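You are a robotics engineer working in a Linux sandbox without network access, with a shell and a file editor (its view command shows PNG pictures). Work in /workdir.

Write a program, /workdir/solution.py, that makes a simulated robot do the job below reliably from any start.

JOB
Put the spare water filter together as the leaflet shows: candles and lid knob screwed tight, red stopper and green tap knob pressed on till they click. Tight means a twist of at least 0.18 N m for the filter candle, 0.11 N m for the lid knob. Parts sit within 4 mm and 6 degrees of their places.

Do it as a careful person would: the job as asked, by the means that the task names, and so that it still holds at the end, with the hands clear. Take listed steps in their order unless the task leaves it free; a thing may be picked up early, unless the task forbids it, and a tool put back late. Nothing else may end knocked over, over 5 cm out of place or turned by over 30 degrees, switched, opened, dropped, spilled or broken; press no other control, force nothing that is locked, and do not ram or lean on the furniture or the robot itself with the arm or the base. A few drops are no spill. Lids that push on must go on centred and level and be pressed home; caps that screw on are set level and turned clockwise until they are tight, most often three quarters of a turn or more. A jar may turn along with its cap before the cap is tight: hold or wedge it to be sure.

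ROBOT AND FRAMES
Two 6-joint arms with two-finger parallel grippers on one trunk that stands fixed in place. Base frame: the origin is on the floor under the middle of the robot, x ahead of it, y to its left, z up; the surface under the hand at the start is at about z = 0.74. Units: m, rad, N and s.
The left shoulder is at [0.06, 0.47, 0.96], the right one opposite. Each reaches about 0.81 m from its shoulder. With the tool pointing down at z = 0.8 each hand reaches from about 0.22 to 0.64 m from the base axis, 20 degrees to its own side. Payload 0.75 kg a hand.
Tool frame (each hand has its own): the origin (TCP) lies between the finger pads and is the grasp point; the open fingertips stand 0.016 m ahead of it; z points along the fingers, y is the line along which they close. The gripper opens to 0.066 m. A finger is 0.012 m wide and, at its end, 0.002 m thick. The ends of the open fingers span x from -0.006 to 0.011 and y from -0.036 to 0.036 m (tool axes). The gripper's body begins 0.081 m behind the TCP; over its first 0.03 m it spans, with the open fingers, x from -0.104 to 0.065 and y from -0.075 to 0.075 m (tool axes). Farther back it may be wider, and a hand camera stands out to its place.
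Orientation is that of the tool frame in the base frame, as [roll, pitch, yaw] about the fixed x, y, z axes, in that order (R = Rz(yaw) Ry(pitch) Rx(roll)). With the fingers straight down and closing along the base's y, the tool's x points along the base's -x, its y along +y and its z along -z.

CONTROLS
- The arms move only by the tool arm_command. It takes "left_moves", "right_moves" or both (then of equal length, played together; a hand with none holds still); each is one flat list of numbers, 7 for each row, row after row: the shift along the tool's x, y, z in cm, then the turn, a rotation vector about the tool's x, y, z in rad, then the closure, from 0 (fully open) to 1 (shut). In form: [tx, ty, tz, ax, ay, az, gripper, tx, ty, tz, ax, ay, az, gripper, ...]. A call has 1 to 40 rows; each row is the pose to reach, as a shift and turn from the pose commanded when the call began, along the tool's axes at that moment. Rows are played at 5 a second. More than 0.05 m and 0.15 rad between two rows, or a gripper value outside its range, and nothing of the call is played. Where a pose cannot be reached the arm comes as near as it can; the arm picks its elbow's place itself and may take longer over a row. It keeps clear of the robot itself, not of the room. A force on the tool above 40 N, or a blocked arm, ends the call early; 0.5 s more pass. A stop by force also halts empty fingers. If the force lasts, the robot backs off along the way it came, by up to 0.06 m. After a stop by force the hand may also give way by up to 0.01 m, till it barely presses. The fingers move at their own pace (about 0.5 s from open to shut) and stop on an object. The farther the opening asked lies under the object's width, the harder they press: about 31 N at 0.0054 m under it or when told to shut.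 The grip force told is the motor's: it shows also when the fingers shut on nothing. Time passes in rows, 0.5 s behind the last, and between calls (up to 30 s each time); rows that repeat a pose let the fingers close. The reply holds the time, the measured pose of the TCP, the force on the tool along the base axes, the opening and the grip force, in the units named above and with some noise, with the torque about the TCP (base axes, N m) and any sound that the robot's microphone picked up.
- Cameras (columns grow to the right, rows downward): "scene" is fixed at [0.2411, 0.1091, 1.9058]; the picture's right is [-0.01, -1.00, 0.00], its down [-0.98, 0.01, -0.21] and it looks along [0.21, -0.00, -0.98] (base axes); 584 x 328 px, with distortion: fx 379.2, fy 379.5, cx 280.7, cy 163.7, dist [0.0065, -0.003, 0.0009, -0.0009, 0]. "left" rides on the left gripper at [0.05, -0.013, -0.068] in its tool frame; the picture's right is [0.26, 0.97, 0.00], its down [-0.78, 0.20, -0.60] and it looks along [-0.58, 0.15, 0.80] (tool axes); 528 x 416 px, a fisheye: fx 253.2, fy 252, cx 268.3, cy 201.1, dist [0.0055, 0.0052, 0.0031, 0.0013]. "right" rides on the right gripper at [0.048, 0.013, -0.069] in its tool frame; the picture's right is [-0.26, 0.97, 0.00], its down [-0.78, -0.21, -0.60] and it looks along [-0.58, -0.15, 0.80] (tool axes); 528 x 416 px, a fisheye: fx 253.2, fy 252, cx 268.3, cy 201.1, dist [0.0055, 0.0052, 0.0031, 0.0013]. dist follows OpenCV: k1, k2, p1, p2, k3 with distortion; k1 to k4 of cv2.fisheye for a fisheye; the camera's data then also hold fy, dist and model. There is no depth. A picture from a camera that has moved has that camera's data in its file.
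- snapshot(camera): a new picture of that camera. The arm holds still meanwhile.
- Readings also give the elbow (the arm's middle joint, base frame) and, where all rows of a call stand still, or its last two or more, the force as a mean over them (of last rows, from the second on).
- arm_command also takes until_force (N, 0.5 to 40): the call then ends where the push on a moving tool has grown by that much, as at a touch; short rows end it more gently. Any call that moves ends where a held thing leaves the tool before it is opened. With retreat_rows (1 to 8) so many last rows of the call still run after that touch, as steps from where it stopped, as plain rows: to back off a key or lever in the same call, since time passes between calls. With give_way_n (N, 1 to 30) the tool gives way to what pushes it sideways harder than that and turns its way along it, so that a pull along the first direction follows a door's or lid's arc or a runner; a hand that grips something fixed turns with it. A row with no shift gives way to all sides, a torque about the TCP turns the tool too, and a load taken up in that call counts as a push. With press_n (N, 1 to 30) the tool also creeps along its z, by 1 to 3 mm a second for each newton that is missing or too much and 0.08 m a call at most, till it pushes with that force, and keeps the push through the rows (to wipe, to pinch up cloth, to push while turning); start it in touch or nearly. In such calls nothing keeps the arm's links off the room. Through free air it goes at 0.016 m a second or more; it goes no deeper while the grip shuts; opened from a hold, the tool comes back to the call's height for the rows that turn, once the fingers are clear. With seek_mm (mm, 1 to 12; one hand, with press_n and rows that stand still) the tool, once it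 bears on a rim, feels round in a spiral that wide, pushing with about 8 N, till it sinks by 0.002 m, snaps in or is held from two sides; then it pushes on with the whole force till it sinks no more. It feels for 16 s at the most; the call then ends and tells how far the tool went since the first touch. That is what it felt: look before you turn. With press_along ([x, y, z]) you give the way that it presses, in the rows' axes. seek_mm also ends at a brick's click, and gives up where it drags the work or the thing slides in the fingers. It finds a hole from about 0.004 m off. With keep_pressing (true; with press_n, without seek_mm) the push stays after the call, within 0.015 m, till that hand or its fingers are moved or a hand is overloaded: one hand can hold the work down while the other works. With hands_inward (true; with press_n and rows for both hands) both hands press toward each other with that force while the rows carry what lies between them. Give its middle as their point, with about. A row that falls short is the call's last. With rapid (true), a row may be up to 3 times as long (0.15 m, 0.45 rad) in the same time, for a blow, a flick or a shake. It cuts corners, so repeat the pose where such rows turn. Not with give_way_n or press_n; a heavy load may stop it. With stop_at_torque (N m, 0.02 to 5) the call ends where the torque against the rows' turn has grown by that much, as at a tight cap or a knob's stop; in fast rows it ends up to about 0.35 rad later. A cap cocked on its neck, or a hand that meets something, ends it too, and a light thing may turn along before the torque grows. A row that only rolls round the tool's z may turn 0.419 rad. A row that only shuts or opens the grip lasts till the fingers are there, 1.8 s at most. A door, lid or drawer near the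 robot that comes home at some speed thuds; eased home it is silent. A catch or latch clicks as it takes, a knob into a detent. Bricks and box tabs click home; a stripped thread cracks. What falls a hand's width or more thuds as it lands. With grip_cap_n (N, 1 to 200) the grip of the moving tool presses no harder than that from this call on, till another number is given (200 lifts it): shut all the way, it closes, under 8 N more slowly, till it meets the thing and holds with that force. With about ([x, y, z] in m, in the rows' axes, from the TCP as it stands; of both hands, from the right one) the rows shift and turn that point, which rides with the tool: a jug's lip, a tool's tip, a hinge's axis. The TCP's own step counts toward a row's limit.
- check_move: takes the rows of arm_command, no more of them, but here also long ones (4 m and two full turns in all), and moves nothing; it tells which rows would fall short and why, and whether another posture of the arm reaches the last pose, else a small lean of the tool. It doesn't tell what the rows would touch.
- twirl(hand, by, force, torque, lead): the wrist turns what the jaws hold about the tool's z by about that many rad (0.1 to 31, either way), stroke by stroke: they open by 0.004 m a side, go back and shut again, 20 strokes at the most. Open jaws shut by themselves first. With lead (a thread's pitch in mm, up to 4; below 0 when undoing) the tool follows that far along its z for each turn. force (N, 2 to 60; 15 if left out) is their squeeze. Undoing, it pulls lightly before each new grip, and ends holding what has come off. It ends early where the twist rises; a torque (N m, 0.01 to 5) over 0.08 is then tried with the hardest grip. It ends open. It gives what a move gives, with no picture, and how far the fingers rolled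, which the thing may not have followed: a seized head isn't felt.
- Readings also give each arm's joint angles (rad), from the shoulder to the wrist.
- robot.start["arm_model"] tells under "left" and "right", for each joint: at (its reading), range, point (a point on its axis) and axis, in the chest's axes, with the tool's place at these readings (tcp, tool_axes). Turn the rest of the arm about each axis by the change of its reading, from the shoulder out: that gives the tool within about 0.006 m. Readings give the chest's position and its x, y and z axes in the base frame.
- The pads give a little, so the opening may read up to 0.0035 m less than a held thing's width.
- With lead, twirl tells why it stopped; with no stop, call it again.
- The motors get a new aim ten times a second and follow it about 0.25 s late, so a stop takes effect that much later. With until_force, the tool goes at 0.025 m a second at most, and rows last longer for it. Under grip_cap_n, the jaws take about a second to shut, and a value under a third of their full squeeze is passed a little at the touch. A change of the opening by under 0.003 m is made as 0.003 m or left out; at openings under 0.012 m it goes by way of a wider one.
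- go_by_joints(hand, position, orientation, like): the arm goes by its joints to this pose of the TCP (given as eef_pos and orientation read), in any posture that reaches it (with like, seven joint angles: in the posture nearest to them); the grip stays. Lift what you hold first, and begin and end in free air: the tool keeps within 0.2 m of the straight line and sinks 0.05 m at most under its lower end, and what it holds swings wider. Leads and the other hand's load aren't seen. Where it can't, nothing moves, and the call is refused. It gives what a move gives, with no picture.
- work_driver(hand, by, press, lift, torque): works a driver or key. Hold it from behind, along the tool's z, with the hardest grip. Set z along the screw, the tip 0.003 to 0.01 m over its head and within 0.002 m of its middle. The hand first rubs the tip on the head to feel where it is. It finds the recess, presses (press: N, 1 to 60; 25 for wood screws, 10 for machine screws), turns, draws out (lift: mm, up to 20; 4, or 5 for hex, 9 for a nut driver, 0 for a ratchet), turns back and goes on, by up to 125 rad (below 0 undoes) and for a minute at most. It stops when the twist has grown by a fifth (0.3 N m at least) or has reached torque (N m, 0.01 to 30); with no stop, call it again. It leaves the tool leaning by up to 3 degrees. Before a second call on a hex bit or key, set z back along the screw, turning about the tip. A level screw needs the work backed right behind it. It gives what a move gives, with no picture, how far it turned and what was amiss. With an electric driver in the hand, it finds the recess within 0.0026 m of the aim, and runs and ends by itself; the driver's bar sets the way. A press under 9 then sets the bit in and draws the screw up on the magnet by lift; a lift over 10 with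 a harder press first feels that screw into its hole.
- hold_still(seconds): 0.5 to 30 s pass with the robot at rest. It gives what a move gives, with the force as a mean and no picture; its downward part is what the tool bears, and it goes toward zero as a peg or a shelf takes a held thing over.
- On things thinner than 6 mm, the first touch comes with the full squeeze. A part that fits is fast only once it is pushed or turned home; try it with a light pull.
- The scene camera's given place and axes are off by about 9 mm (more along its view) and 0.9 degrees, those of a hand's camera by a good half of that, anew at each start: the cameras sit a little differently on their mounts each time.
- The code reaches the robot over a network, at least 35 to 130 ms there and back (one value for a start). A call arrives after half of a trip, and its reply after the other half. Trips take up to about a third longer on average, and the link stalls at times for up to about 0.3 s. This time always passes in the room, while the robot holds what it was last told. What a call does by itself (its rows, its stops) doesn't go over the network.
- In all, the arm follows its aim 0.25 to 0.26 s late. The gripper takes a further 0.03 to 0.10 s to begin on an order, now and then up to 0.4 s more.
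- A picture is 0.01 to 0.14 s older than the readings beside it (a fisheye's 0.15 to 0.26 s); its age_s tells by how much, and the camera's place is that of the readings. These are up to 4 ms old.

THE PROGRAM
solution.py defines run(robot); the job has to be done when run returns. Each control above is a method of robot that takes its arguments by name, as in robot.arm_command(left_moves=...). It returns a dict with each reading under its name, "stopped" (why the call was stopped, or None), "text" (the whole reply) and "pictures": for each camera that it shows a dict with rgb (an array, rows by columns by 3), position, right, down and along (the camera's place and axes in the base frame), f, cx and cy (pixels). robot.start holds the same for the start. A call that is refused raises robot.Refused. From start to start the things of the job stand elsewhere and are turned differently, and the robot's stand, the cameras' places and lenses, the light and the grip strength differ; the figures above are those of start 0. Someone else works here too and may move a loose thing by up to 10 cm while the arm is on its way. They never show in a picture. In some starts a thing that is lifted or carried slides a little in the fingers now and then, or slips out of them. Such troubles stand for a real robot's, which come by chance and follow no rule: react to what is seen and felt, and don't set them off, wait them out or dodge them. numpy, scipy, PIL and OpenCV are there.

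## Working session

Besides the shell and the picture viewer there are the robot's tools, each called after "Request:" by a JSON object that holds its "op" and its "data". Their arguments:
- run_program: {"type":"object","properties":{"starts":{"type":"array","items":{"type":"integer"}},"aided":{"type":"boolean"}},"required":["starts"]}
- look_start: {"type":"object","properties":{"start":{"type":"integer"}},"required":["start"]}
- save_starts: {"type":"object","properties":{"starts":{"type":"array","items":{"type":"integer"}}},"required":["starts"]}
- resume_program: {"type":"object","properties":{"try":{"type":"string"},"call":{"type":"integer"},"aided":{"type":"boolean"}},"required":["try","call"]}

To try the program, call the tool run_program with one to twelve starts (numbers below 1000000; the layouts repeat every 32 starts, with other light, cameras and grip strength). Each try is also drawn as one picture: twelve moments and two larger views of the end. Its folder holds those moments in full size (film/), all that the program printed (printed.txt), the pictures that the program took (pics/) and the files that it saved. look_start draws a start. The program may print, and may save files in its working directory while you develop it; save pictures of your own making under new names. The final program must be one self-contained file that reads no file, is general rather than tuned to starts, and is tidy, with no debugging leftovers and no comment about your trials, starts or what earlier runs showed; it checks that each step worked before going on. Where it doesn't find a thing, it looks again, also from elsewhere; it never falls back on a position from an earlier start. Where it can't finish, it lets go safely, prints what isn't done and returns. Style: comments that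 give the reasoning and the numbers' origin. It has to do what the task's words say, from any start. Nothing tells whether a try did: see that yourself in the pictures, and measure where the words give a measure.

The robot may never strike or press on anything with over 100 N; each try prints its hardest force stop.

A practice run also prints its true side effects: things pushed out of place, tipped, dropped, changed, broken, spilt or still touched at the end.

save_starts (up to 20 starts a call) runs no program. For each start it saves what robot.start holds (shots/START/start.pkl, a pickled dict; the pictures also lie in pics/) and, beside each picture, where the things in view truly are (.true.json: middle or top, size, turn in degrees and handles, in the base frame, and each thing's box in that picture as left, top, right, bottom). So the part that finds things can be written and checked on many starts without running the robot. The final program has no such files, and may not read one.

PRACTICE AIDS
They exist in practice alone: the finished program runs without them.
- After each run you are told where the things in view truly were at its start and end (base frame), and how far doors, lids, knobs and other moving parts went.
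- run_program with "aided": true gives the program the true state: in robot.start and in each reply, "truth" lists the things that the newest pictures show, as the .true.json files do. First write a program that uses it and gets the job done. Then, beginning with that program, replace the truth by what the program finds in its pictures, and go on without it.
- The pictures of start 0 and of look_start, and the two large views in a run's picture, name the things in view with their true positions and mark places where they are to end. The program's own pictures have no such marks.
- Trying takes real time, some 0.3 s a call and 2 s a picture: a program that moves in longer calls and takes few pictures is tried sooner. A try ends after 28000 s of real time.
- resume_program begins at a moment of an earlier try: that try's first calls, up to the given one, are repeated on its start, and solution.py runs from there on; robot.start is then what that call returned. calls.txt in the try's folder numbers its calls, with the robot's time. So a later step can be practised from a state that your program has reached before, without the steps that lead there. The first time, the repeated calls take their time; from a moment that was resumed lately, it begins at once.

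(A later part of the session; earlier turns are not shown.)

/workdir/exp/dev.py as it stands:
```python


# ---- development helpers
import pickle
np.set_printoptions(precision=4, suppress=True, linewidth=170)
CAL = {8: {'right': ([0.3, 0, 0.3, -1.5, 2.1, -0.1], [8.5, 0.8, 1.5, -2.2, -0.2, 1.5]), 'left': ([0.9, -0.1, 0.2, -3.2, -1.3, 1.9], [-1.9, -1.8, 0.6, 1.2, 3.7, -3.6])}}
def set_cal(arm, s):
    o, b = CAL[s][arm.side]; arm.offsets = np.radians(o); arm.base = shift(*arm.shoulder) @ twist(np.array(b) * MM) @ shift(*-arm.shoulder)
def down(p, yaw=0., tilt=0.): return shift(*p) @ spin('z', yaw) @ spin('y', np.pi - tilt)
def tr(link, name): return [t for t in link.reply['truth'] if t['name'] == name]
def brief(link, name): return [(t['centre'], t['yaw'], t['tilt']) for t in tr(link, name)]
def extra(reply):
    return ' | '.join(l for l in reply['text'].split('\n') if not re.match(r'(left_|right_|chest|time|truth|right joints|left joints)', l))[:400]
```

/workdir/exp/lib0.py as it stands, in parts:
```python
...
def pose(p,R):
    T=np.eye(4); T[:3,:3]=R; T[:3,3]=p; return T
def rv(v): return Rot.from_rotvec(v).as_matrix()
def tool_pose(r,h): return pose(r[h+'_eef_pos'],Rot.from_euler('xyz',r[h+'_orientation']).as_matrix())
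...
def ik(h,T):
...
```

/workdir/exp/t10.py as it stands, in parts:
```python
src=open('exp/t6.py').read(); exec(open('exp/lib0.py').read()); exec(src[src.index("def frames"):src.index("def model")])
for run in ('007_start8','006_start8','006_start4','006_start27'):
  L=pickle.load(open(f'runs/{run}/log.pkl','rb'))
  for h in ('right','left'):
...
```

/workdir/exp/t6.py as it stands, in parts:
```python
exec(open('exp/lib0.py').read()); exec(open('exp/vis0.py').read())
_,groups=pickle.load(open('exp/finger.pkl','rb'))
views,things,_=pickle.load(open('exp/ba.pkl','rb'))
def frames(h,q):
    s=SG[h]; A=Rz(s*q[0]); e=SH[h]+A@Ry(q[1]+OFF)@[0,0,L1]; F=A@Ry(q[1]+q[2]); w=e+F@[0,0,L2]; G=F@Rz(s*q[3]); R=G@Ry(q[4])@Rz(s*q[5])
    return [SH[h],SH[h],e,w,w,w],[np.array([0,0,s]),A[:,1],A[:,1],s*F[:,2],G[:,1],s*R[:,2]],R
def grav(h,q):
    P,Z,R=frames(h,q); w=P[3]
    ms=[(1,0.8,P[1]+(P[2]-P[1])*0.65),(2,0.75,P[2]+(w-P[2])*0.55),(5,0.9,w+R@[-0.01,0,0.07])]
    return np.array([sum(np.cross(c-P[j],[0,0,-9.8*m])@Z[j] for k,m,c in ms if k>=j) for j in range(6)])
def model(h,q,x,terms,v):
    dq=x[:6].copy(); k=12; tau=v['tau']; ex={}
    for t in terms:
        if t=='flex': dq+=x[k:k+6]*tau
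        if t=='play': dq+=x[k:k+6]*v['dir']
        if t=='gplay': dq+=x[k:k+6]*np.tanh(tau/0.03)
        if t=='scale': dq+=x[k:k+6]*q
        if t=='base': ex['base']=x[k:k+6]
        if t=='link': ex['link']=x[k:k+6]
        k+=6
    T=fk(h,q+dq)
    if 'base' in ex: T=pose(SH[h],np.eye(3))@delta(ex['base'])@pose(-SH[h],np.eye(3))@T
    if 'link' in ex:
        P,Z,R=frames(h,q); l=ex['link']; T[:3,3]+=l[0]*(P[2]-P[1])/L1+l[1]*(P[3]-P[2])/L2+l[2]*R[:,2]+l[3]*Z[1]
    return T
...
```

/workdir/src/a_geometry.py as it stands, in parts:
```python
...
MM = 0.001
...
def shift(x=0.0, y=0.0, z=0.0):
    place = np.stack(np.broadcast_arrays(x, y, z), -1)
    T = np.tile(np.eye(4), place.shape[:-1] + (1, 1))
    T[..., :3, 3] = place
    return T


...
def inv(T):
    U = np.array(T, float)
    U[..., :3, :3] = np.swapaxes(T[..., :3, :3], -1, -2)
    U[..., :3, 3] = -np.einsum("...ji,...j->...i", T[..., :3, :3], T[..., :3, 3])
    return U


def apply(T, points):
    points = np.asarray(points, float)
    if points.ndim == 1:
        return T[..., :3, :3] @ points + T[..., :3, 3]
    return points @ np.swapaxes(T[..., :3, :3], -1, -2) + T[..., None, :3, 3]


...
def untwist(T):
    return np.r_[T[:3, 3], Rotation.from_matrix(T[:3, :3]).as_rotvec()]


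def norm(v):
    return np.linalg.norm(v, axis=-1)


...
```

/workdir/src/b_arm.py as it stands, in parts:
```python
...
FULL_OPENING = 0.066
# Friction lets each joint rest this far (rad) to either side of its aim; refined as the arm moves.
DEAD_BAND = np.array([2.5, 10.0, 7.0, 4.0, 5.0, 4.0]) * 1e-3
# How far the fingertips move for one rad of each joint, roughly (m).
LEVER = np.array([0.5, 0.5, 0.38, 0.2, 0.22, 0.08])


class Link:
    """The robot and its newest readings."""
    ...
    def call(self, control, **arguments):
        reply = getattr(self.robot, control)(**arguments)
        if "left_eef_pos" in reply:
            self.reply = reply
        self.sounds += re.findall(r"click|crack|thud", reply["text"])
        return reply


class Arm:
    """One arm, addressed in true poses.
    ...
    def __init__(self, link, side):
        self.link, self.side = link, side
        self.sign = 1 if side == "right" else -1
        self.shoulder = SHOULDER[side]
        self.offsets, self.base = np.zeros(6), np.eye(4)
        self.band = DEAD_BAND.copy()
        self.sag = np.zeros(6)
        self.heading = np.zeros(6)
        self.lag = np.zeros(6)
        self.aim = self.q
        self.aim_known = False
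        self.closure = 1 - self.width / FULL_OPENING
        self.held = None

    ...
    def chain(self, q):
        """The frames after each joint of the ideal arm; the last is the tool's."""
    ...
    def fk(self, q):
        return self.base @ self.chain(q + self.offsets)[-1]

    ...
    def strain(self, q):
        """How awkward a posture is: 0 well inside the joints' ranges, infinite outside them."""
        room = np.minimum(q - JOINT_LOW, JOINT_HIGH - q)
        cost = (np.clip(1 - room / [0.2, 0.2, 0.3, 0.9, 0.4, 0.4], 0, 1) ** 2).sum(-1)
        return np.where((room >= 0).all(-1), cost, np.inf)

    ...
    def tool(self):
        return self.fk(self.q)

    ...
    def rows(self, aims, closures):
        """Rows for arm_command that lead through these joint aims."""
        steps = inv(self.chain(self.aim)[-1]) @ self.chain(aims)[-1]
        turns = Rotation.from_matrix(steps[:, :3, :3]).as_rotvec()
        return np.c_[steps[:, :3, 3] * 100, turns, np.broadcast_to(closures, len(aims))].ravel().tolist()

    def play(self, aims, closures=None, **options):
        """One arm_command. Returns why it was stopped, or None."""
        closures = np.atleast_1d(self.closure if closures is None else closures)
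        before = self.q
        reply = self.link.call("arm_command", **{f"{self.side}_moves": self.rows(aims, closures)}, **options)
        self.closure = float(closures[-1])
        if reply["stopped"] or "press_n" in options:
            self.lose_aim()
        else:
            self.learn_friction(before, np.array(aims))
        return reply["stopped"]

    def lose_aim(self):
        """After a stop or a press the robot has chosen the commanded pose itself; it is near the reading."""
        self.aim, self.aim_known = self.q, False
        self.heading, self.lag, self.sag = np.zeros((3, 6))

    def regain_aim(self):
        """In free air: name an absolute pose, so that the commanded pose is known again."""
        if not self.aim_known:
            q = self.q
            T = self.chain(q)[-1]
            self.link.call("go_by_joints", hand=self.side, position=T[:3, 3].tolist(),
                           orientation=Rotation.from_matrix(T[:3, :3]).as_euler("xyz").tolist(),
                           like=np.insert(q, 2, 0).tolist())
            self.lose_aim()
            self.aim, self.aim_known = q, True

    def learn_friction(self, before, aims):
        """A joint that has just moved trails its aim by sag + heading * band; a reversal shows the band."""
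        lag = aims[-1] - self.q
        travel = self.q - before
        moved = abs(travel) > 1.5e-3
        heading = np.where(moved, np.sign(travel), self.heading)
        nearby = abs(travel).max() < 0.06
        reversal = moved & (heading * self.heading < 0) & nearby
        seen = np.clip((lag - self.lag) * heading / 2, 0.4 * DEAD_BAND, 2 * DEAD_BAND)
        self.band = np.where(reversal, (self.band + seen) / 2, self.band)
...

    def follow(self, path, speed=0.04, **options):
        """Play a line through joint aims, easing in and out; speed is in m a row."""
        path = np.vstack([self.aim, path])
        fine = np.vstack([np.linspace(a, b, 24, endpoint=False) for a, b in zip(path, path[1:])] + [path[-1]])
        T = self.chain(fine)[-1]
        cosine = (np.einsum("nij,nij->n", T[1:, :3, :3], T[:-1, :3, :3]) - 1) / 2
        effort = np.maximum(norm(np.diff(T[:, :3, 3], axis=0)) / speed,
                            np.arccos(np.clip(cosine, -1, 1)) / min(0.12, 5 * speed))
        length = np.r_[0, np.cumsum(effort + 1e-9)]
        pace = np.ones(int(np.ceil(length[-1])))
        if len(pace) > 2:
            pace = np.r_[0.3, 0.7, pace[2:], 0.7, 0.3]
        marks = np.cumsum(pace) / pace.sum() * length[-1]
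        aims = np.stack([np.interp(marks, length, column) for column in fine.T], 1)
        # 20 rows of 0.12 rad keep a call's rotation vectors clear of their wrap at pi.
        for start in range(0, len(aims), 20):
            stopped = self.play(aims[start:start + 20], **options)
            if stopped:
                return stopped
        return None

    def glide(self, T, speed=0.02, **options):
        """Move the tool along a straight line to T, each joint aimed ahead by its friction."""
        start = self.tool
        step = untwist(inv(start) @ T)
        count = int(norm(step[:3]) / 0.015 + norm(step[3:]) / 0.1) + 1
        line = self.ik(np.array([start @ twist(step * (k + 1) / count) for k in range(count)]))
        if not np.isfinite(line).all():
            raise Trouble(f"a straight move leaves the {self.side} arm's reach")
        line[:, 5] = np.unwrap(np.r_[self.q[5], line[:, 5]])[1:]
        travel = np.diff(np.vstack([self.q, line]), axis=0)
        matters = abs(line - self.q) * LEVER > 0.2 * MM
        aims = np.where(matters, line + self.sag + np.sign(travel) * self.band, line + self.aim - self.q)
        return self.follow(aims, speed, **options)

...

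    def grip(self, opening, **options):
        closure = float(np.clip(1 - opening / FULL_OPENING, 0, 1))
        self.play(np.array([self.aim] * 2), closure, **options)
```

```bash
cd /workdir; cat > exp/t11.py <<'E'
src=open('exp/t6.py').read(); exec(open('exp/lib0.py').read()); exec(src[src.index("def frames"):src.index("def model")])
np.set_printoptions(precision=1)
L=pickle.load(open('runs/009_start8/log.pkl','rb'))
for o in (0,len(L)//2):
    X=np.array([a-q for t,_,a,q,c in L[o:o+len(L)//2] if t=='ramp'])*1000; print(grav('right',L[o][2]),X[5:11].mean(0),X[25:31].mean(0),X[25:31].std(0))
print('pose-ik minus joint reading',np.std([(q-c)*1000 for t,_,a,q,c in L],0))
for run in ('006_start8','006_start4','006_start27'):
  L=pickle.load(open(f'runs/{run}/log.pkl','rb'))
  for h in ('right','left'):
    Bq=[];D=[];G=[];prev=None
    for e in L:
        if e[0] in('move','joints') and e[1]==h and not e[3]['stopped']:
            r=e[3]; T=tool_pose(r,h); q=ik(h,T); qc=ik(h,e[2])
            if q is None or qc is None: continue
            if prev is not None:
                d=np.linalg.inv(e[2])@prev; qp=ik(h,e[2]@pose(d[:3,3]*0.1,rv(Rot.from_matrix(d[:3,:3]).as_rotvec()*0.1))) if e[0]=='move' else None
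                if qp is not None and abs(qc-q).max()<0.06: Bq.append(qc-q);D.append(np.sign(qc-qp)*(abs(qc-qp)>0.006));G.append(grav(h,q))
            prev=e[2]
    Bq,D,G=map(np.array,(Bq,D,G)); s=f'{run[4:]} {h[0]}'
    for j in range(6):
        s+=' |'
        for d in (1,-1):
            k=D[:,j]==d; s+=' %5.1f(%3.1f)'%(np.mean(Bq[k,j])*1000,np.std(Bq[k,j])*1000)
    print(s); k=D[:,1]==-1; print('     up:',sorted([(round(g,1),round(b*1000)) for g,b in zip(G[k,1].tolist(),Bq[k,1].tolist())])[::2])
E
python3 exp/t11.py
```

```text
[ 0.   8.   3.9  0.   0.1 -0. ] [ 3.2 -5.2 -3.6  1.4  2.9  1.8] [ -2.2 -34.   -6.7  -3.1  -4.8  -1.6] [0.8 1.1 1.8 1.8 2.  0.8]
[ 0.   4.3  3.3  0.   0.1 -0. ] [ 4.   0.4  1.6  2.6 -4.4  3.2] [ -2.9 -16.4  -7.   -2.8 -14.8   2.8] [1.9 1.  0.6 2.  1.6 2.6]
pose-ik minus joint reading [0.8 0.8 1.1 1.  1.  1.1]
start8 r |  -2.0(1.6)  -1.3(2.5) |  -0.7(8.6) -14.7(4.8) |   6.1(4.4)   1.1(12.2) |   3.1(5.2)   3.3(3.8) |   0.0(5.8)  -4.0(4.7) |   0.5(2.6)  -7.3(2.9)
     up: [(3.4, -7), (5.1, -11), (7.0, -20)]
start8 l |   1.8(1.4)   5.6(3.7) |   7.9(4.5) -13.4(4.1) |   4.1(4.8)  -9.2(8.0) |  -1.8(4.4)  -4.1(7.1) |   2.0(6.6)  -1.4(3.3) |   4.6(1.7)   1.9(5.2)
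     up: [(4.0, -5), (6.2, -11), (6.6, -13), (7.4, -13), (9.0, -17)]
start4 r |  -1.4(2.6)   1.6(3.7) |   8.4(4.9) -17.5(4.0) |   6.7(4.4) -12.1(6.0) |  -0.2(4.7)  -1.1(6.4) |   3.8(4.9)  -4.1(3.1) |   1.0(5.2)  -4.2(4.4)
     up: [(3.5, -11), (6.9, -20), (8.3, -22)]
start4 l |   2.1(1.9)   1.6(3.1) |   1.0(7.9) -12.9(5.3) |   4.9(4.5)   0.9(15.8) |  -1.8(5.5)  -3.7(5.0) |  -1.2(9.3)  -3.2(2.2) |   5.2(3.2)   0.0(4.3)
     up: [(2.7, -3), (5.5, -18), (6.2, -17)]
start27 r |   1.3(3.2)   2.6(3.3) |   3.7(5.3) -17.9(6.4) |   7.3(5.3)  -1.3(11.0) |  -1.3(5.8)  -4.4(3.4) |  -1.9(6.7)  -4.0(6.1) |   4.2(3.1)  -1.4(3.3)
     up: [(3.4, -8), (4.9, -10), (6.4, -17), (7.7, -29)]
start27 l |   1.4(2.2)   5.7(7.0) |   8.4(4.8) -11.7(5.4) |   4.5(4.2) -11.3(10.3) |   0.4(3.3)  -6.6(7.1) |   4.1(6.3)  -4.9(3.5) |   5.3(3.0)  -0.2(6.6)
     up: [(3.4, -5), (5.2, -11), (6.3, -12), (7.0, -15)]
```

```bash
cd /workdir; python3 - <<'E'
s=open('src/b_arm.py').read()
a=s.index("    def play(self"); b=s.index("    def follow(self")
s=s[:a]+'''    def play(self, aims, closures=None, **options):
        """One arm_command. Returns why it was stopped, or None."""
        closures = np.atleast_1d(self.closure if closures is None else closures)
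        before = self.q
        reply = self.link.call("arm_command", **{f"{self.side}_moves": self.rows(aims, closures)}, **options)
        self.closure = float(closures[-1])
        if reply["stopped"] or "press_n" in options:
            self.lose_aim()
        else:
            self.learn_sag(before, aims)
        return reply["stopped"]

    def lose_aim(self):
        """After a stop or a press the robot has put the commanded pose where the tool is."""
        self.aim = self.q
        self.sag = np.clip(self.sag, -self.band(), self.band())

    def band(self):
        """Friction lets each joint rest this far (rad) to either side of its aim; the shoulder's grows with its load."""
        reach = norm((self.chain(self.q)[3][:3, 3] - self.shoulder)[:2])
        return DEAD_BAND + [0, 0.028 * reach, 0, 0, 0, 0]

    def learn_sag(self, before, aims):
        """A joint that has just been driven along trails its aim by sag + heading * band."""
        line = np.vstack([self.aim, aims])
        band, lag = self.band(), aims[-1] - self.q
        rest = before.copy()
        heading = np.zeros(6)
        for aim in line[1:]:
            pulled = np.clip(rest, aim - self.sag - band, aim - self.sag + band)
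            heading = np.where(pulled != rest, np.sign(pulled - rest), heading)
            rest = pulled
        driven = (heading != 0) & (abs(line[-1] - self.sag - rest) > 0.9 * band)
        self.sag = np.where(driven, lag - heading * band, np.clip(self.sag, lag - band, lag + band))
        self.aim = aims[-1]

'''+s[b:]
a=s.index("        travel = np.diff(np.vstack([self.q, line])"); b=s.index("    def grip(self")
s=s[:a]+'''        return self.follow(self.lead(line), speed, **options)

    def lead(self, line):
        """Aims that make the joints follow this line; one that has next to no way to go is left alone."""
        heading = np.sign(np.diff(np.vstack([self.q, line]), axis=0))
        matters = abs(line - self.q) > 2e-3
        return np.where(matters, line + self.sag + heading * self.band(), self.aim)

    def settle(self, T, tolerance=1.2 * MM):
        """Glide to T until the readings agree; a turn counts by what it does 0.1 m from the TCP."""
        for _ in range(4):
            miss = untwist(inv(T) @ self.tool)
            if max(norm(miss[:3]), 0.1 * norm(miss[3:])) < tolerance or self.glide(T):
                return

    def trim(self, point, goal):
        """Bring a point that rides with the tool over goal with the wrist alone, whose steps are the finest."""
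        for _ in range(6):
            q, T = self.q, self.tool
            miss = (goal - apply(T, point))[:2]
            if norm(miss) < 0.35 * MM:
                return
            moved = self.fk(q + 1e-4 * np.eye(6)[3:])
            slope = (apply(moved, point) - apply(T, point))[:, :2].T / 1e-4
            step = np.linalg.solve(slope.T @ slope + np.diag([1e-3, 1e-3, 0.1]), slope.T @ miss)
            step = np.r_[0, 0, 0, np.clip(step, -0.02, 0.02)]
            aim = np.where(abs(step) > 1e-3, q + step + self.sag + np.sign(step) * self.band(), self.aim)
            if self.play(aim[None]):
                return

'''+s[b:]
s=s.replace('''# Friction lets each joint rest this far (rad) to either side of its aim; refined as the arm moves.
DEAD_BAND = np.array([2.5, 10.0, 7.0, 4.0, 5.0, 4.0]) * 1e-3
# How far the fingertips move for one rad of each joint, roughly (m).
LEVER = np.array([0.5, 0.5, 0.38, 0.2, 0.22, 0.08])
''','''# Half the play that friction leaves each joint when its aim is ramped to and fro (rad), without the shoulder's load.
DEAD_BAND = np.array([2.5, -1.5, 4.0, 2.3, 3.5, 2.0]) * 1e-3
''')
s=s.replace('''        self.band = DEAD_BAND.copy()
        self.sag = np.zeros(6)
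        self.heading = np.zeros(6)
        self.lag = np.zeros(6)
        self.aim = self.q
        self.aim_known = False
''','''        self.aim, self.sag = self.q, np.zeros(6)
''')
open('src/b_arm.py','w').write(s)
E
cat > exp/e7.py <<'E'
SURVEY = [(0.24, -0.50, 0.99, -0.2, 0.0), (0.46, -0.56, 0.96, 1.5, 0.0), (0.50, -0.38, 0.98, -0.5, -0.1), (0.42, -0.30, 0.96, 0.9, 0.45),
          (0.30, -0.28, 1.10, 0.5, -0.3), (0.20, -0.22, 0.98, 0.0, 0.1), (0.27, -0.06, 0.98, 1.0, 0.0), (0.43, -0.10, 0.98, -1.2, -0.1), (0.44, -0.13, 0.97, 2.5, -0.2)]
def run(robot):
    link = Link(robot); arms = [Arm(link, 'left'), Arm(link, 'right')]; log = []
    park = np.array([-0.1, -0.55, 1.9, 0, 1.75, 0])
    for a in arms: a.follow([park])
    for a in arms:
        for x, y, z, yaw, tilt in SURVEY:
            q = a.ik(down([x, y * a.sign, z], yaw * a.sign, tilt)); assert np.isfinite(q).all()
            a.follow([q]); a.play(np.array([a.aim])); r = link.reply
            log.append((a.side, robot.snapshot(camera=a.side)['pictures'][a.side], r))
        T = a.tool; s = ''
        for U in (shift(0.01, 0, -0.02) @ T, shift(0.01, 0, -0.035) @ T, shift(0.012, 0.002, -0.037) @ T):
            n = link.reply['time']; a.settle(U); m = untwist(inv(U) @ a.tool); s += f' | {norm(m[:3])/MM:.1f}/{norm(m[3:])/MM:.0f} {link.reply["time"]-n:.1f}s'
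            n = link.reply['time']; a.trim(np.array([0, 0, 0.02]), apply(U, [0, 0, 0.02])); s += f' {norm((apply(a.tool, [0, 0, 0.02]) - apply(U, [0, 0, 0.02]))[:2])/MM:.1f} {link.reply["time"]-n:.1f}s'
        print(s)
        a.follow([a.ik(down([0.35, -0.3 * a.sign, 1.05])), park])
    pickle.dump((robot.start, log), open('log.pkl', 'wb'))
E
cat src/a_geometry.py src/b_arm.py exp/dev.py exp/e7.py > solution.py; python3 - <<'E'
from solution import *
class Rb: pass
Z=[];X={'left':[],'right':[]}
for s in range(32):
    rb=Rb(); rb.start=pickle.load(open(f'shots/{s}/start.pkl','rb')); l=Link(rb)
    for h in X:
        a=Arm(l,h); Z.append(a.tool[:3,3]*[1,a.sign,1]); p=rb.start['pictures'][h]
        X[h].append(untwist(inv(a.tool)@pose(p['position'],np.stack([p['right'],p['down'],p['along']],1))))
print(np.min(Z,0),np.max(Z,0))
for h in X: print(np.mean(X[h],0),np.std(X[h],0))
for x,y,z,yaw,tilt in SURVEY: q=a.ik(down([x,y,z],yaw,tilt)); print(q,a.strain(q))
print(a.fk(np.array([-0.1,-0.55,1.9,0,1.75,0])))
E
```

```text
[ 0.2713 -0.3921  0.9773] [ 0.4551 -0.0044  1.1021]
[ 0.0479 -0.0127 -0.0701 -0.5434 -0.4182  1.264 ] [0.0008 0.0006 0.0004 0.0014 0.0013 0.0011]
[ 0.0479  0.0127 -0.0697 -0.4477 -0.5826  1.759 ] [0.0006 0.0003 0.0004 0.001  0.0014 0.0012]
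[-0.1651 -0.5739  2.3283 -0.      1.3872  0.0349] 0.0
[-0.2213  0.2099  1.6348  0.      1.2968 -1.7213] 0.0
[0.1741 0.3797 1.317  0.0624 1.5232 0.6686] 0.0
[ 0.3216 -0.038   2.0283  0.3392  0.7962 -0.7734] 0.0
[0.6423 0.0205 1.443  0.0456 1.9748 0.154 ] inf
[ 1.1231 -0.2293  2.0945 -0.0955  1.2344  1.1527] 0.0
[ 1.0974  0.3653  1.3359 -0.      1.4403  0.0974] 0.0
[0.75   0.5845 0.9807 0.0929 1.5393 1.9488] 0.0
[ 0.8072  0.5342  1.1097 -0.1994  1.475  -1.6759] 0.0
[[-0.9941  0.0998  0.0414  0.2544]
 [ 0.0997  0.995  -0.0042 -0.4895]
 [-0.0416  0.     -0.9991  1.1133]
 [ 0.      0.      0.      1.    ]]
```

```bash
cd /workdir; sed -i 's/(0.30, -0.28, 1.10, 0.5, -0.3)/(0.30, -0.28, 1.08, 0.5, -0.25)/' exp/e7.py; cat src/a_geometry.py src/b_arm.py exp/dev.py exp/e7.py > solution.py
```

```text
(no output)
```

Request:
{"op": "run_program", "data": {"starts": [0,3,6,7,8,10,13,17,24,29], "aided": true}}

```text
start 0: the program ran to its end; ended at 144 s after 115 calls; force stops 0; side effects: none; picture: runs/010_start0/film.png
truly, at the start (base frame, m): filter crock middle [0.597, 0.117, 0.8], turned -90.0 degrees; mineral cartridge middle [0.413, 0.462, 0.778], turned 112.0 degrees; filter collar middle [0.632, 0.316, 0.75], turned -88.0 degrees; upper chamber middle [0.69, -0.237, 0.787], turned -61.0 degrees; filter lid middle [0.421, 0.325, 0.762], turned -175.0 degrees; candle seal middle [0.508, -0.194, 0.745], turned 174.0 degrees; candle seal middle [0.376, 0.101, 0.745], turned 76.0 degrees; tap knob middle [0.345, -0.156, 0.75], turned 84.0 degrees; blanking stopper middle [0.491, -0.162, 0.749], turned 126.0 degrees; lid knob middle [0.629, 0.495, 0.751], turned -26.0 degrees; filter candle middle [0.424, -0.395, 0.757], turned -135.0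 degrees; filter candle middle [0.391, -0.034, 0.757], turned 24.0 degrees; candle holder middle [0.42, -0.235, 0.748], turned -90.0 degrees
truly, at the end (base frame, m): filter crock middle [0.597, 0.117, 0.8], turned -90.0 degrees; mineral cartridge middle [0.413, 0.462, 0.778], turned 112.0 degrees; filter collar middle [0.632, 0.316, 0.75], turned -88.0 degrees; upper chamber middle [0.69, -0.237, 0.787], turned -61.0 degrees; filter lid middle [0.421, 0.325, 0.762], turned -175.0 degrees; candle seal middle [0.508, -0.194, 0.745], turned 174.0 degrees; candle seal middle [0.376, 0.101, 0.745], turned 76.0 degrees; tap knob middle [0.345, -0.156, 0.75], turned 84.0 degrees; blanking stopper middle [0.491, -0.162, 0.749], turned 126.0 degrees; lid knob middle [0.629, 0.495, 0.751], turned -26.0 degrees; filter candle middle [0.424, -0.395, 0.757], turned -135.0 degrees; filter candle middle [0.391, -0.034, 0.757], turned 24.0 degrees
 | 1.4/8 3.3s 1.2 4.6s | 3.4/4 3.3s 0.9 4.6s | 1.0/7 1.6s 0.9 4.8s
 | 0.6/3 1.8s 0.6 4.6s | 0.6/5 0.8s 1.6 4.5s | 0.9/2 1.6s 1.5 4.6s

start 3: the program ran to its end; ended at 144 s after 113 calls; force stops 0; side effects: none; picture: runs/010_start3/film.png
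truly, at the start (base frame, m): filter crock middle [0.433, -0.043, 0.8], turned 86.0 degrees; mineral cartridge middle [0.353, 0.294, 0.778], turned 121.0 degrees; filter collar middle [0.498, 0.186, 0.75], turned -95.0 degrees; upper chamber middle [0.49, -0.25, 0.787], turned -90.0 degrees; filter lid middle [0.305, 0.137, 0.762], turned -92.0 degrees; candle seal middle [0.422, -0.502, 0.745], turned -89.0 degrees; candle seal middle [0.619, -0.276, 0.745], turned -97.0 degrees; tap knob middle [0.37, -0.178, 0.75], turned -56.0 degrees; blanking stopper middle [0.566, -0.343, 0.749], turned 1.0 degrees; lid knob middle [0.559, 0.394, 0.751], turned -118.0 degrees; filter candle middle [0.315, -0.209, 0.757], turned 11.0 degrees; filter candle middle [0.472, -0.397, 0.757], turned 135.0 degrees; candle holder middle [0.32, -0.385, 0.748], turned -90.0 degrees
truly, at the end (base frame, m): filter crock middle [0.433, -0.043, 0.8], turned 86.0 degrees; mineral cartridge middle [0.353, 0.294, 0.778], turned 121.0 degrees; filter collar middle [0.498, 0.186, 0.75], turned -95.0 degrees; upper chamber middle [0.49, -0.25, 0.787], turned -90.0 degrees; filter lid middle [0.305, 0.137, 0.762], turned -92.0 degrees; candle seal middle [0.422, -0.502, 0.745], turned -89.0 degrees; candle seal middle [0.619, -0.276, 0.745], turned -97.0 degrees; tap knob middle [0.37, -0.178, 0.75], turned -56.0 degrees; blanking stopper middle [0.566, -0.343, 0.749], turned 1.0 degrees; lid knob middle [0.559, 0.394, 0.751], turned -118.0 degrees; filter candle middle [0.315, -0.209, 0.757], turned 11.0 degrees; filter candle middle [0.472, -0.397, 0.757], turned 135.0 degrees; candle holder middle [0.32, -0.385, 0.748], turned -90.0 degrees
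 | 1.1/8 1.8s 1.0 4.8s | 1.3/7 3.1s 0.7 4.7s | 0.8/4 1.6s 1.9 4.7s
 | 2.4/9 3.4s 0.1 4.7s | 0.9/3 1.0s 0.6 4.8s | 1.7/8 3.1s 0.2 1.6s

start 6: the program crashed; ended at 0 s after 1 calls; force stops 0; side effects: none; picture: runs/010_start6/film.png
truly, at the start (base frame, m): filter crock middle [0.5, 0.016, 0.8], turned -86.0 degrees; mineral cartridge middle [0.482, 0.445, 0.778], turned -93.0 degrees; filter collar middle [0.516, 0.206, 0.75], turned -88.0 degrees; upper chamber middle [0.464, -0.243, 0.787], turned -77.0 degrees; filter lid middle [0.318, 0.21, 0.762], turned -86.0 degrees; candle seal middle [0.615, -0.232, 0.745], turned -56.0 degrees; candle seal middle [0.336, 0.019, 0.745], turned -19.0 degrees; tap knob middle [0.41, -0.37, 0.75], turned 78.0 degrees; blanking stopper middle [0.501, -0.505, 0.749], turned -65.0 degrees; lid knob middle [0.461, 0.347, 0.751], turned -115.0 degrees; filter candle middle [0.346, -0.483, 0.757], turned 59.0 degrees; filter candle middle [0.502, -0.439, 0.757], turned 59.0 degrees; candle holder middle [0.32, -0.335, 0.748], turned -90.0 degrees
truly, at the end (base frame, m): filter crock middle [0.5, 0.016, 0.8], turned -86.0 degrees; mineral cartridge middle [0.482, 0.445, 0.778], turned -93.0 degrees; filter collar middle [0.516, 0.206, 0.75], turned -88.0 degrees; upper chamber middle [0.464, -0.243, 0.787], turned -77.0 degrees; filter lid middle [0.318, 0.21, 0.762], turned -86.0 degrees; candle seal middle [0.615, -0.232, 0.745], turned -56.0 degrees; candle seal middle [0.336, 0.019, 0.745], turned -19.0 degrees; tap knob middle [0.41, -0.37, 0.75], turned 78.0 degrees; blanking stopper middle [0.501, -0.505, 0.749], turned -65.0 degrees; lid knob middle [0.461, 0.347, 0.751], turned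 -115.0 degrees; filter candle middle [0.346, -0.483, 0.757], turned 59.0 degrees; filter candle middle [0.502, -0.439, 0.757], turned 59.0 degrees; candle holder middle [0.32, -0.335, 0.748], turned -90.0 degrees
Traceback (most recent call last):
  File "solution.py", line 326, in run
    for a in arms: a.follow([park])
                   ~~~~~~~~^^^^^^^^
  File "solution.py", line 261, in follow
    stopped = self.play(aims[start:start + 20], **options)
  File "solution.py", line 213, in play
    reply = self.link.call("arm_command", **{f"{self.side}_moves": self.rows(aims, closures)}, **options)
  File "solution.py", line 118, in call
    reply = getattr(self.robot, control)(**arguments)
Refused: -0.0015151515151514694 is not a number from 0 to 1

start 7: the program ran to its end; ended at 146 s after 107 calls; force stops 0; side effects: none; picture: runs/010_start7/film.png
truly, at the start (base frame, m): filter crock middle [0.546, -0.055, 0.8], turned -88.0 degrees; mineral cartridge middle [0.528, 0.289, 0.778], turned 155.0 degrees; filter collar middle [0.6, 0.151, 0.75], turned 83.0 degrees; upper chamber middle [0.705, -0.263, 0.787], turned -36.0 degrees; filter lid middle [0.401, 0.171, 0.762], turned -88.0 degrees; candle seal middle [0.508, -0.244, 0.745], turned 141.0 degrees; candle seal middle [0.531, -0.416, 0.745], turned -117.0 degrees; tap knob middle [0.378, -0.102, 0.75], turned 23.0 degrees; blanking stopper middle [0.519, -0.246, 0.757], turned -109.0 degrees; lid knob middle [0.602, 0.346, 0.751], turned 133.0 degrees; filter candle middle [0.368, -0.55, 0.757], turned -87.0 degrees; filter candle middle [0.519, -0.327, 0.757], turned -58.0 degrees; candle holder middle [0.42, -0.385, 0.748], turned -90.0 degrees
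truly, at the end (base frame, m): filter crock middle [0.546, -0.055, 0.8], turned -88.0 degrees; mineral cartridge middle [0.528, 0.289, 0.778], turned 155.0 degrees; filter collar middle [0.6, 0.151, 0.75], turned 83.0 degrees; upper chamber middle [0.705, -0.263, 0.787], turned -36.0 degrees; filter lid middle [0.401, 0.171, 0.762], turned -88.0 degrees; candle seal middle [0.508, -0.244, 0.745], turned 141.0 degrees; candle seal middle [0.531, -0.416, 0.745], turned -117.0 degrees; tap knob middle [0.378, -0.102, 0.75], turned 23.0 degrees; blanking stopper middle [0.519, -0.246, 0.757], turned -109.0 degrees; lid knob middle [0.602, 0.346, 0.751], turned 133.0 degrees; filter candle middle [0.368, -0.55, 0.757], turned -87.0 degrees; filter candle middle [0.519, -0.327, 0.757], turned -58.0 degrees; candle holder middle [0.42, -0.385, 0.748], turned -90.0 degrees
 | 0.8/6 2.0s 1.2 5.2s | 3.4/4 3.3s 0.3 4.2s | 2.0/7 3.6s 0.2 5.2s
 | 1.0/5 2.9s 0.1 0.9s | 1.3/5 3.7s 0.7 5.0s | 0.6/5 1.7s 0.3 0.0s

start 8: the program ran to its end; ended at 131 s after 96 calls; force stops 0; side effects: none; picture: runs/010_start8/film.png
truly, at the start (base frame, m): filter crock middle [0.509, -0.121, 0.8], turned -94.0 degrees; mineral cartridge middle [0.535, 0.242, 0.778], turned -12.0 degrees; filter collar middle [0.503, 0.108, 0.75], turned -90.0 degrees; upper chamber middle [0.526, -0.309, 0.787], turned 3.0 degrees; filter lid middle [0.32, 0.092, 0.762], turned 87.0 degrees; candle seal middle [0.53, -0.534, 0.745], turned 127.0 degrees; candle seal middle [0.537, -0.438, 0.745], turned -96.0 degrees; tap knob middle [0.357, -0.072, 0.75], turned -53.0 degrees; blanking stopper middle [0.263, -0.562, 0.749], turned 63.0 degrees; lid knob middle [0.425, 0.329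, 0.751], turned -36.0 degrees; filter candle middle [0.407, -0.45, 0.757], turned 154.0 degrees; filter candle middle [0.347, -0.257, 0.757], turned 69.0 degrees; candle holder middle [0.32, -0.435, 0.748], turned -90.0 degrees; water filter leaflet middle [0.709, 0.201, 0.873], turned -87.0 degrees; mug middle [0.77, -0.52, 0.787], turned 110.0 degrees
truly, at the end (base frame, m): filter crock middle [0.509, -0.121, 0.8], turned -94.0 degrees; mineral cartridge middle [0.535, 0.242, 0.778], turned -12.0 degrees; filter collar middle [0.503, 0.108, 0.75], turned -90.0 degrees; upper chamber middle [0.526, -0.309, 0.787], turned 3.0 degrees; filter lid middle [0.32, 0.092, 0.762], turned 87.0 degrees; candle seal middle [0.53, -0.534, 0.745], turned 127.0 degrees; candle seal middle [0.537, -0.438, 0.745], turned -96.0 degrees; tap knob middle [0.357, -0.072, 0.75], turned -53.0 degrees; blanking stopper middle [0.263, -0.562, 0.749], turned 63.0 degrees; lid knob middle [0.425, 0.329, 0.751], turned -36.0 degrees; filter candle middle [0.407, -0.45, 0.757], turned 154.0 degrees; filter candle middle [0.347, -0.257, 0.757], turned 69.0 degrees; candle holder middle [0.32, -0.435, 0.748], turned -90.0 degrees
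 | 1.6/9 3.6s 1.6 4.7s | 0.3/5 1.0s 0.3 0.0s | 3.0/10 3.4s 0.2 2.4s
 | 0.7/5 1.8s 0.3 0.0s | 1.0/5 0.8s 0.2 1.6s | 1.9/6 3.1s 0.1 4.1s

start 10: the program ran to its end; ended at 132 s after 102 calls; force stops 0; side effects: none; picture: runs/010_start10/film.png
truly, at the start (base frame, m): filter crock middle [0.475, -0.046, 0.8], turned 83.0 degrees; mineral cartridge middle [0.306, 0.323, 0.778], turned -94.0 degrees; filter collar middle [0.578, 0.162, 0.75], turned -77.0 degrees; upper chamber middle [0.703, -0.259, 0.787], turned 8.0 degrees; filter lid middle [0.351, 0.18, 0.762], turned -99.0 degrees; candle seal middle [0.492, -0.212, 0.745], turned 67.0 degrees; candle seal middle [0.685, -0.449, 0.745], turned 30.0 degrees; tap knob middle [0.452, -0.439, 0.75], turned 138.0 degrees; blanking stopper middle [0.313, -0.371, 0.749], turned -173.0 degrees; lid knob middle [0.426, 0.383, 0.751], turned 176.0 degrees; filter candle middle [0.542, -0.316, 0.757], turned -127.0 degrees; filter candle middle [0.45, -0.258, 0.757], turned -156.0 degrees; candle holder middle [0.343, -0.408, 0.748], turned -116.0 degrees
truly, at the end (base frame, m): filter crock middle [0.475, -0.046, 0.8], turned 83.0 degrees; mineral cartridge middle [0.306, 0.323, 0.778], turned -94.0 degrees; filter collar middle [0.578, 0.162, 0.75], turned -77.0 degrees; upper chamber middle [0.703, -0.259, 0.787], turned 8.0 degrees; filter lid middle [0.351, 0.18, 0.762], turned -99.0 degrees; candle seal middle [0.492, -0.212, 0.745], turned 67.0 degrees; candle seal middle [0.685, -0.449, 0.745], turned 30.0 degrees; tap knob middle [0.452, -0.439, 0.75], turned 138.0 degrees; blanking stopper middle [0.313, -0.371, 0.749], turned -173.0 degrees; lid knob middle [0.426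, 0.383, 0.751], turned 176.0 degrees; filter candle middle [0.542, -0.316, 0.757], turned -127.0 degrees; filter candle middle [0.45, -0.258, 0.757], turned -156.0 degrees; candle holder middle [0.343, -0.408, 0.748], turned -116.0 degrees
 | 0.7/6 2.6s 0.3 0.0s | 0.8/3 0.7s 0.1 1.5s | 1.2/6 3.1s 0.7 4.6s
 | 1.2/3 1.7s 0.3 2.3s | 4.8/15 3.0s 2.1 4.7s | 1.4/2 3.0s 0.2 2.3s

start 13: the program ran to its end; ended at 138 s after 108 calls; force stops 0; side effects: none; picture: runs/010_start13/film.png
truly, at the start (base frame, m): filter crock middle [0.518, -0.043, 0.8], turned -96.0 degrees; mineral cartridge middle [0.471, 0.314, 0.778], turned -141.0 degrees; filter collar middle [0.544, 0.17, 0.75], turned 85.0 degrees; upper chamber middle [0.629, -0.271, 0.787], turned 6.0 degrees; filter lid middle [0.347, 0.154, 0.762], turned -88.0 degrees; candle seal middle [0.536, -0.402, 0.745], turned 77.0 degrees; candle seal middle [0.76, -0.344, 0.745], turned -103.0 degrees; tap knob middle [0.298, -0.533, 0.75], turned -171.0 degrees; blanking stopper middle [0.472, -0.304, 0.749], turned -146.0 degrees; lid knob middle [0.542, 0.387, 0.751], turned -19.0 degrees; filter candle middle [0.437, -0.186, 0.757], turned 93.0 degrees; filter candle middle [0.452, -0.366, 0.757], turned 106.0 degrees; candle holder middle [0.37, -0.385, 0.748], turned -90.0 degrees
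truly, at the end (base frame, m): filter crock middle [0.518, -0.043, 0.8], turned -96.0 degrees; mineral cartridge middle [0.471, 0.314, 0.778], turned -141.0 degrees; filter collar middle [0.544, 0.17, 0.75], turned 85.0 degrees; upper chamber middle [0.629, -0.271, 0.787], turned 6.0 degrees; filter lid middle [0.347, 0.154, 0.762], turned -88.0 degrees; candle seal middle [0.536, -0.402, 0.745], turned 77.0 degrees; candle seal middle [0.76, -0.344, 0.745], turned -103.0 degrees; tap knob middle [0.298, -0.533, 0.75], turned -171.0 degrees; blanking stopper middle [0.472, -0.304, 0.749], turned -146.0 degrees; lid knob middle [0.542, 0.387, 0.751], turned -19.0 degrees; filter candle middle [0.437, -0.186, 0.757], turned 93.0 degrees; filter candle middle [0.452, -0.366, 0.757], turned 106.0 degrees; candle holder middle [0.37, -0.385, 0.748], turned -90.0 degrees
 | 1.1/6 2.5s 0.2 2.3s | 2.2/9 3.0s 0.1 4.9s | 1.0/2 2.3s 1.1 4.7s
 | 1.1/4 1.7s 0.2 0.0s | 1.3/4 3.4s 0.3 3.0s | 0.7/4 2.3s 1.6 4.6s

start 17: the program ran to its end; ended at 143 s after 107 calls; force stops 0; side effects: none; picture: runs/010_start17/film.png
truly, at the start (base frame, m): filter crock middle [0.554, 0.052, 0.8], turned -70.0 degrees; mineral cartridge middle [0.282, 0.377, 0.778], turned -5.0 degrees; filter collar middle [0.563, 0.272, 0.75], turned -102.0 degrees; upper chamber middle [0.521, -0.161, 0.787], turned -4.0 degrees; filter lid middle [0.362, 0.255, 0.762], turned -90.0 degrees; candle seal middle [0.715, -0.219, 0.745], turned -83.0 degrees; candle seal middle [0.453, -0.427, 0.745], turned -112.0 degrees; tap knob middle [0.698, -0.126, 0.75], turned -55.0 degrees; blanking stopper middle [0.498, -0.432, 0.749], turned -14.0 degrees; lid knob middle [0.525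, 0.506, 0.751], turned 112.0 degrees; filter candle middle [0.44, -0.365, 0.757], turned -160.0 degrees; filter candle middle [0.537, -0.364, 0.757], turned -35.0 degrees; candle holder middle [0.37, -0.285, 0.748], turned -90.0 degrees
truly, at the end (base frame, m): filter crock middle [0.554, 0.052, 0.8], turned -70.0 degrees; mineral cartridge middle [0.282, 0.377, 0.778], turned -5.0 degrees; filter collar middle [0.563, 0.272, 0.75], turned -102.0 degrees; upper chamber middle [0.521, -0.161, 0.787], turned -4.0 degrees; filter lid middle [0.362, 0.255, 0.762], turned -90.0 degrees; candle seal middle [0.715, -0.219, 0.745], turned -83.0 degrees; candle seal middle [0.453, -0.427, 0.745], turned -112.0 degrees; tap knob middle [0.698, -0.126, 0.75], turned -55.0 degrees; blanking stopper middle [0.498, -0.432, 0.749], turned -14.0 degrees; lid knob middle [0.525, 0.506, 0.751], turned 112.0 degrees; filter candle middle [0.44, -0.365, 0.757], turned -160.0 degrees; filter candle middle [0.537, -0.364, 0.757], turned -35.0 degrees; candle holder middle [0.37, -0.285, 0.748], turned -90.0 degrees
 | 0.6/4 1.9s 0.2 0.8s | 1.8/6 3.3s 0.8 4.9s | 2.0/9 3.3s 0.1 3.4s
 | 1.2/6 1.3s 0.2 3.2s | 1.0/4 2.5s 1.2 4.9s | 0.9/5 1.7s 1.0 4.9s

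start 24: the program ran to its end; ended at 139 s after 105 calls; force stops 0; side effects: none; picture: runs/010_start24/film.png
truly, at the start (base frame, m): filter crock middle [0.437, 0.06, 0.8], turned -80.0 degrees; mineral cartridge middle [0.621, 0.408, 0.778], turned 139.0 degrees; filter collar middle [0.57, 0.263, 0.75], turned -84.0 degrees; upper chamber middle [0.615, -0.184, 0.787], turned -167.0 degrees; filter lid middle [0.358, 0.263, 0.762], turned -95.0 degrees; candle seal middle [0.347, -0.148, 0.745], turned -149.0 degrees; candle seal middle [0.401, -0.465, 0.745], turned 21.0 degrees; tap knob middle [0.457, -0.213, 0.75], turned -144.0 degrees; blanking stopper middle [0.42, -0.485, 0.749], turned -86.0 degrees; lid knob middle [0.525, 0.432, 0.751], turned -135.0 degrees; filter candle middle [0.494, -0.398, 0.757], turned -43.0 degrees; filter candle middle [0.67, -0.354, 0.757], turned 16.0 degrees; candle holder middle [0.37, -0.285, 0.748], turned -90.0 degrees
truly, at the end (base frame, m): filter crock middle [0.437, 0.06, 0.8], turned -80.0 degrees; mineral cartridge middle [0.621, 0.408, 0.778], turned 139.0 degrees; filter collar middle [0.57, 0.263, 0.75], turned -84.0 degrees; upper chamber middle [0.615, -0.184, 0.787], turned -167.0 degrees; filter lid middle [0.358, 0.263, 0.762], turned -95.0 degrees; candle seal middle [0.347, -0.148, 0.745], turned -149.0 degrees; candle seal middle [0.401, -0.465, 0.745], turned 21.0 degrees; tap knob middle [0.457, -0.213, 0.75], turned -144.0 degrees; blanking stopper middle [0.42, -0.485, 0.749], turned -86.0 degrees; lid knob middle [0.525, 0.432, 0.751], turned -135.0 degrees; filter candle middle [0.494, -0.398, 0.757], turned -43.0 degrees; filter candle middle [0.67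, -0.354, 0.757], turned 16.0 degrees; candle holder middle [0.37, -0.285, 0.748], turned -90.0 degrees
 | 0.6/2 1.8s 0.7 5.0s | 0.9/7 3.1s 0.2 4.0s | 1.2/6 1.7s 0.5 4.8s
 | 0.3/4 2.6s 0.0 0.0s | 1.4/9 3.3s 0.1 0.8s | 1.1/2 1.6s 1.3 4.7s

start 29: the program crashed; ended at 0 s after 1 calls; force stops 0; side effects: none; picture: runs/010_start29/film.png
truly, at the start (base frame, m): filter crock middle [0.484, -0.102, 0.8], turned 179.0 degrees; mineral cartridge middle [0.603, 0.235, 0.778], turned -1.0 degrees; filter collar middle [0.555, 0.105, 0.75], turned -90.0 degrees; upper chamber middle [0.648, -0.353, 0.787], turned -22.0 degrees; filter lid middle [0.367, 0.157, 0.762], turned -83.0 degrees; candle seal middle [0.531, -0.498, 0.745], turned 103.0 degrees; candle seal middle [0.304, -0.443, 0.745], turned 120.0 degrees; tap knob middle [0.339, -0.228, 0.75], turned 142.0 degrees; blanking stopper middle [0.457, -0.457, 0.749], turned -174.0 degrees; lid knob middle [0.434, 0.372, 0.751], turned -92.0 degrees; filter candle middle [0.473, -0.614, 0.757], turned -66.0 degrees; filter candle middle [0.331, -0.142, 0.757], turned 172.0 degrees; candle holder middle [0.37, -0.435, 0.748], turned -90.0 degrees
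truly, at the end (base frame, m): filter crock middle [0.484, -0.102, 0.8], turned 179.0 degrees; mineral cartridge middle [0.603, 0.235, 0.778], turned -1.0 degrees; filter collar middle [0.555, 0.105, 0.75], turned -90.0 degrees; upper chamber middle [0.648, -0.353, 0.787], turned -22.0 degrees; filter lid middle [0.367, 0.157, 0.762], turned -83.0 degrees; candle seal middle [0.531, -0.498, 0.745], turned 103.0 degrees; candle seal middle [0.304, -0.443, 0.745], turned 120.0 degrees; tap knob middle [0.339, -0.228, 0.75], turned 142.0 degrees; blanking stopper middle [0.457, -0.457, 0.749], turned -174.0 degrees; lid knob middle [0.434, 0.372, 0.751], turned -92.0 degrees; filter candle middle [0.473, -0.614, 0.757], turned -66.0 degrees; filter candle middle [0.331, -0.142, 0.757], turned 172.0 degrees; candle holder middle [0.37, -0.435, 0.748], turned -90.0 degrees
Traceback (most recent call last):
  File "solution.py", line 326, in run
    for a in arms: a.follow([park])
                   ~~~~~~~~^^^^^^^^
  File "solution.py", line 261, in follow
    stopped = self.play(aims[start:start + 20], **options)
  File "solution.py", line 213, in play
    reply = self.link.call("arm_command", **{f"{self.side}_moves": self.rows(aims, closures)}, **options)
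  File "solution.py", line 118, in call
    reply = getattr(self.robot, control)(**arguments)
Refused: -0.0015151515151514694 is not a number from 0 to 1
```

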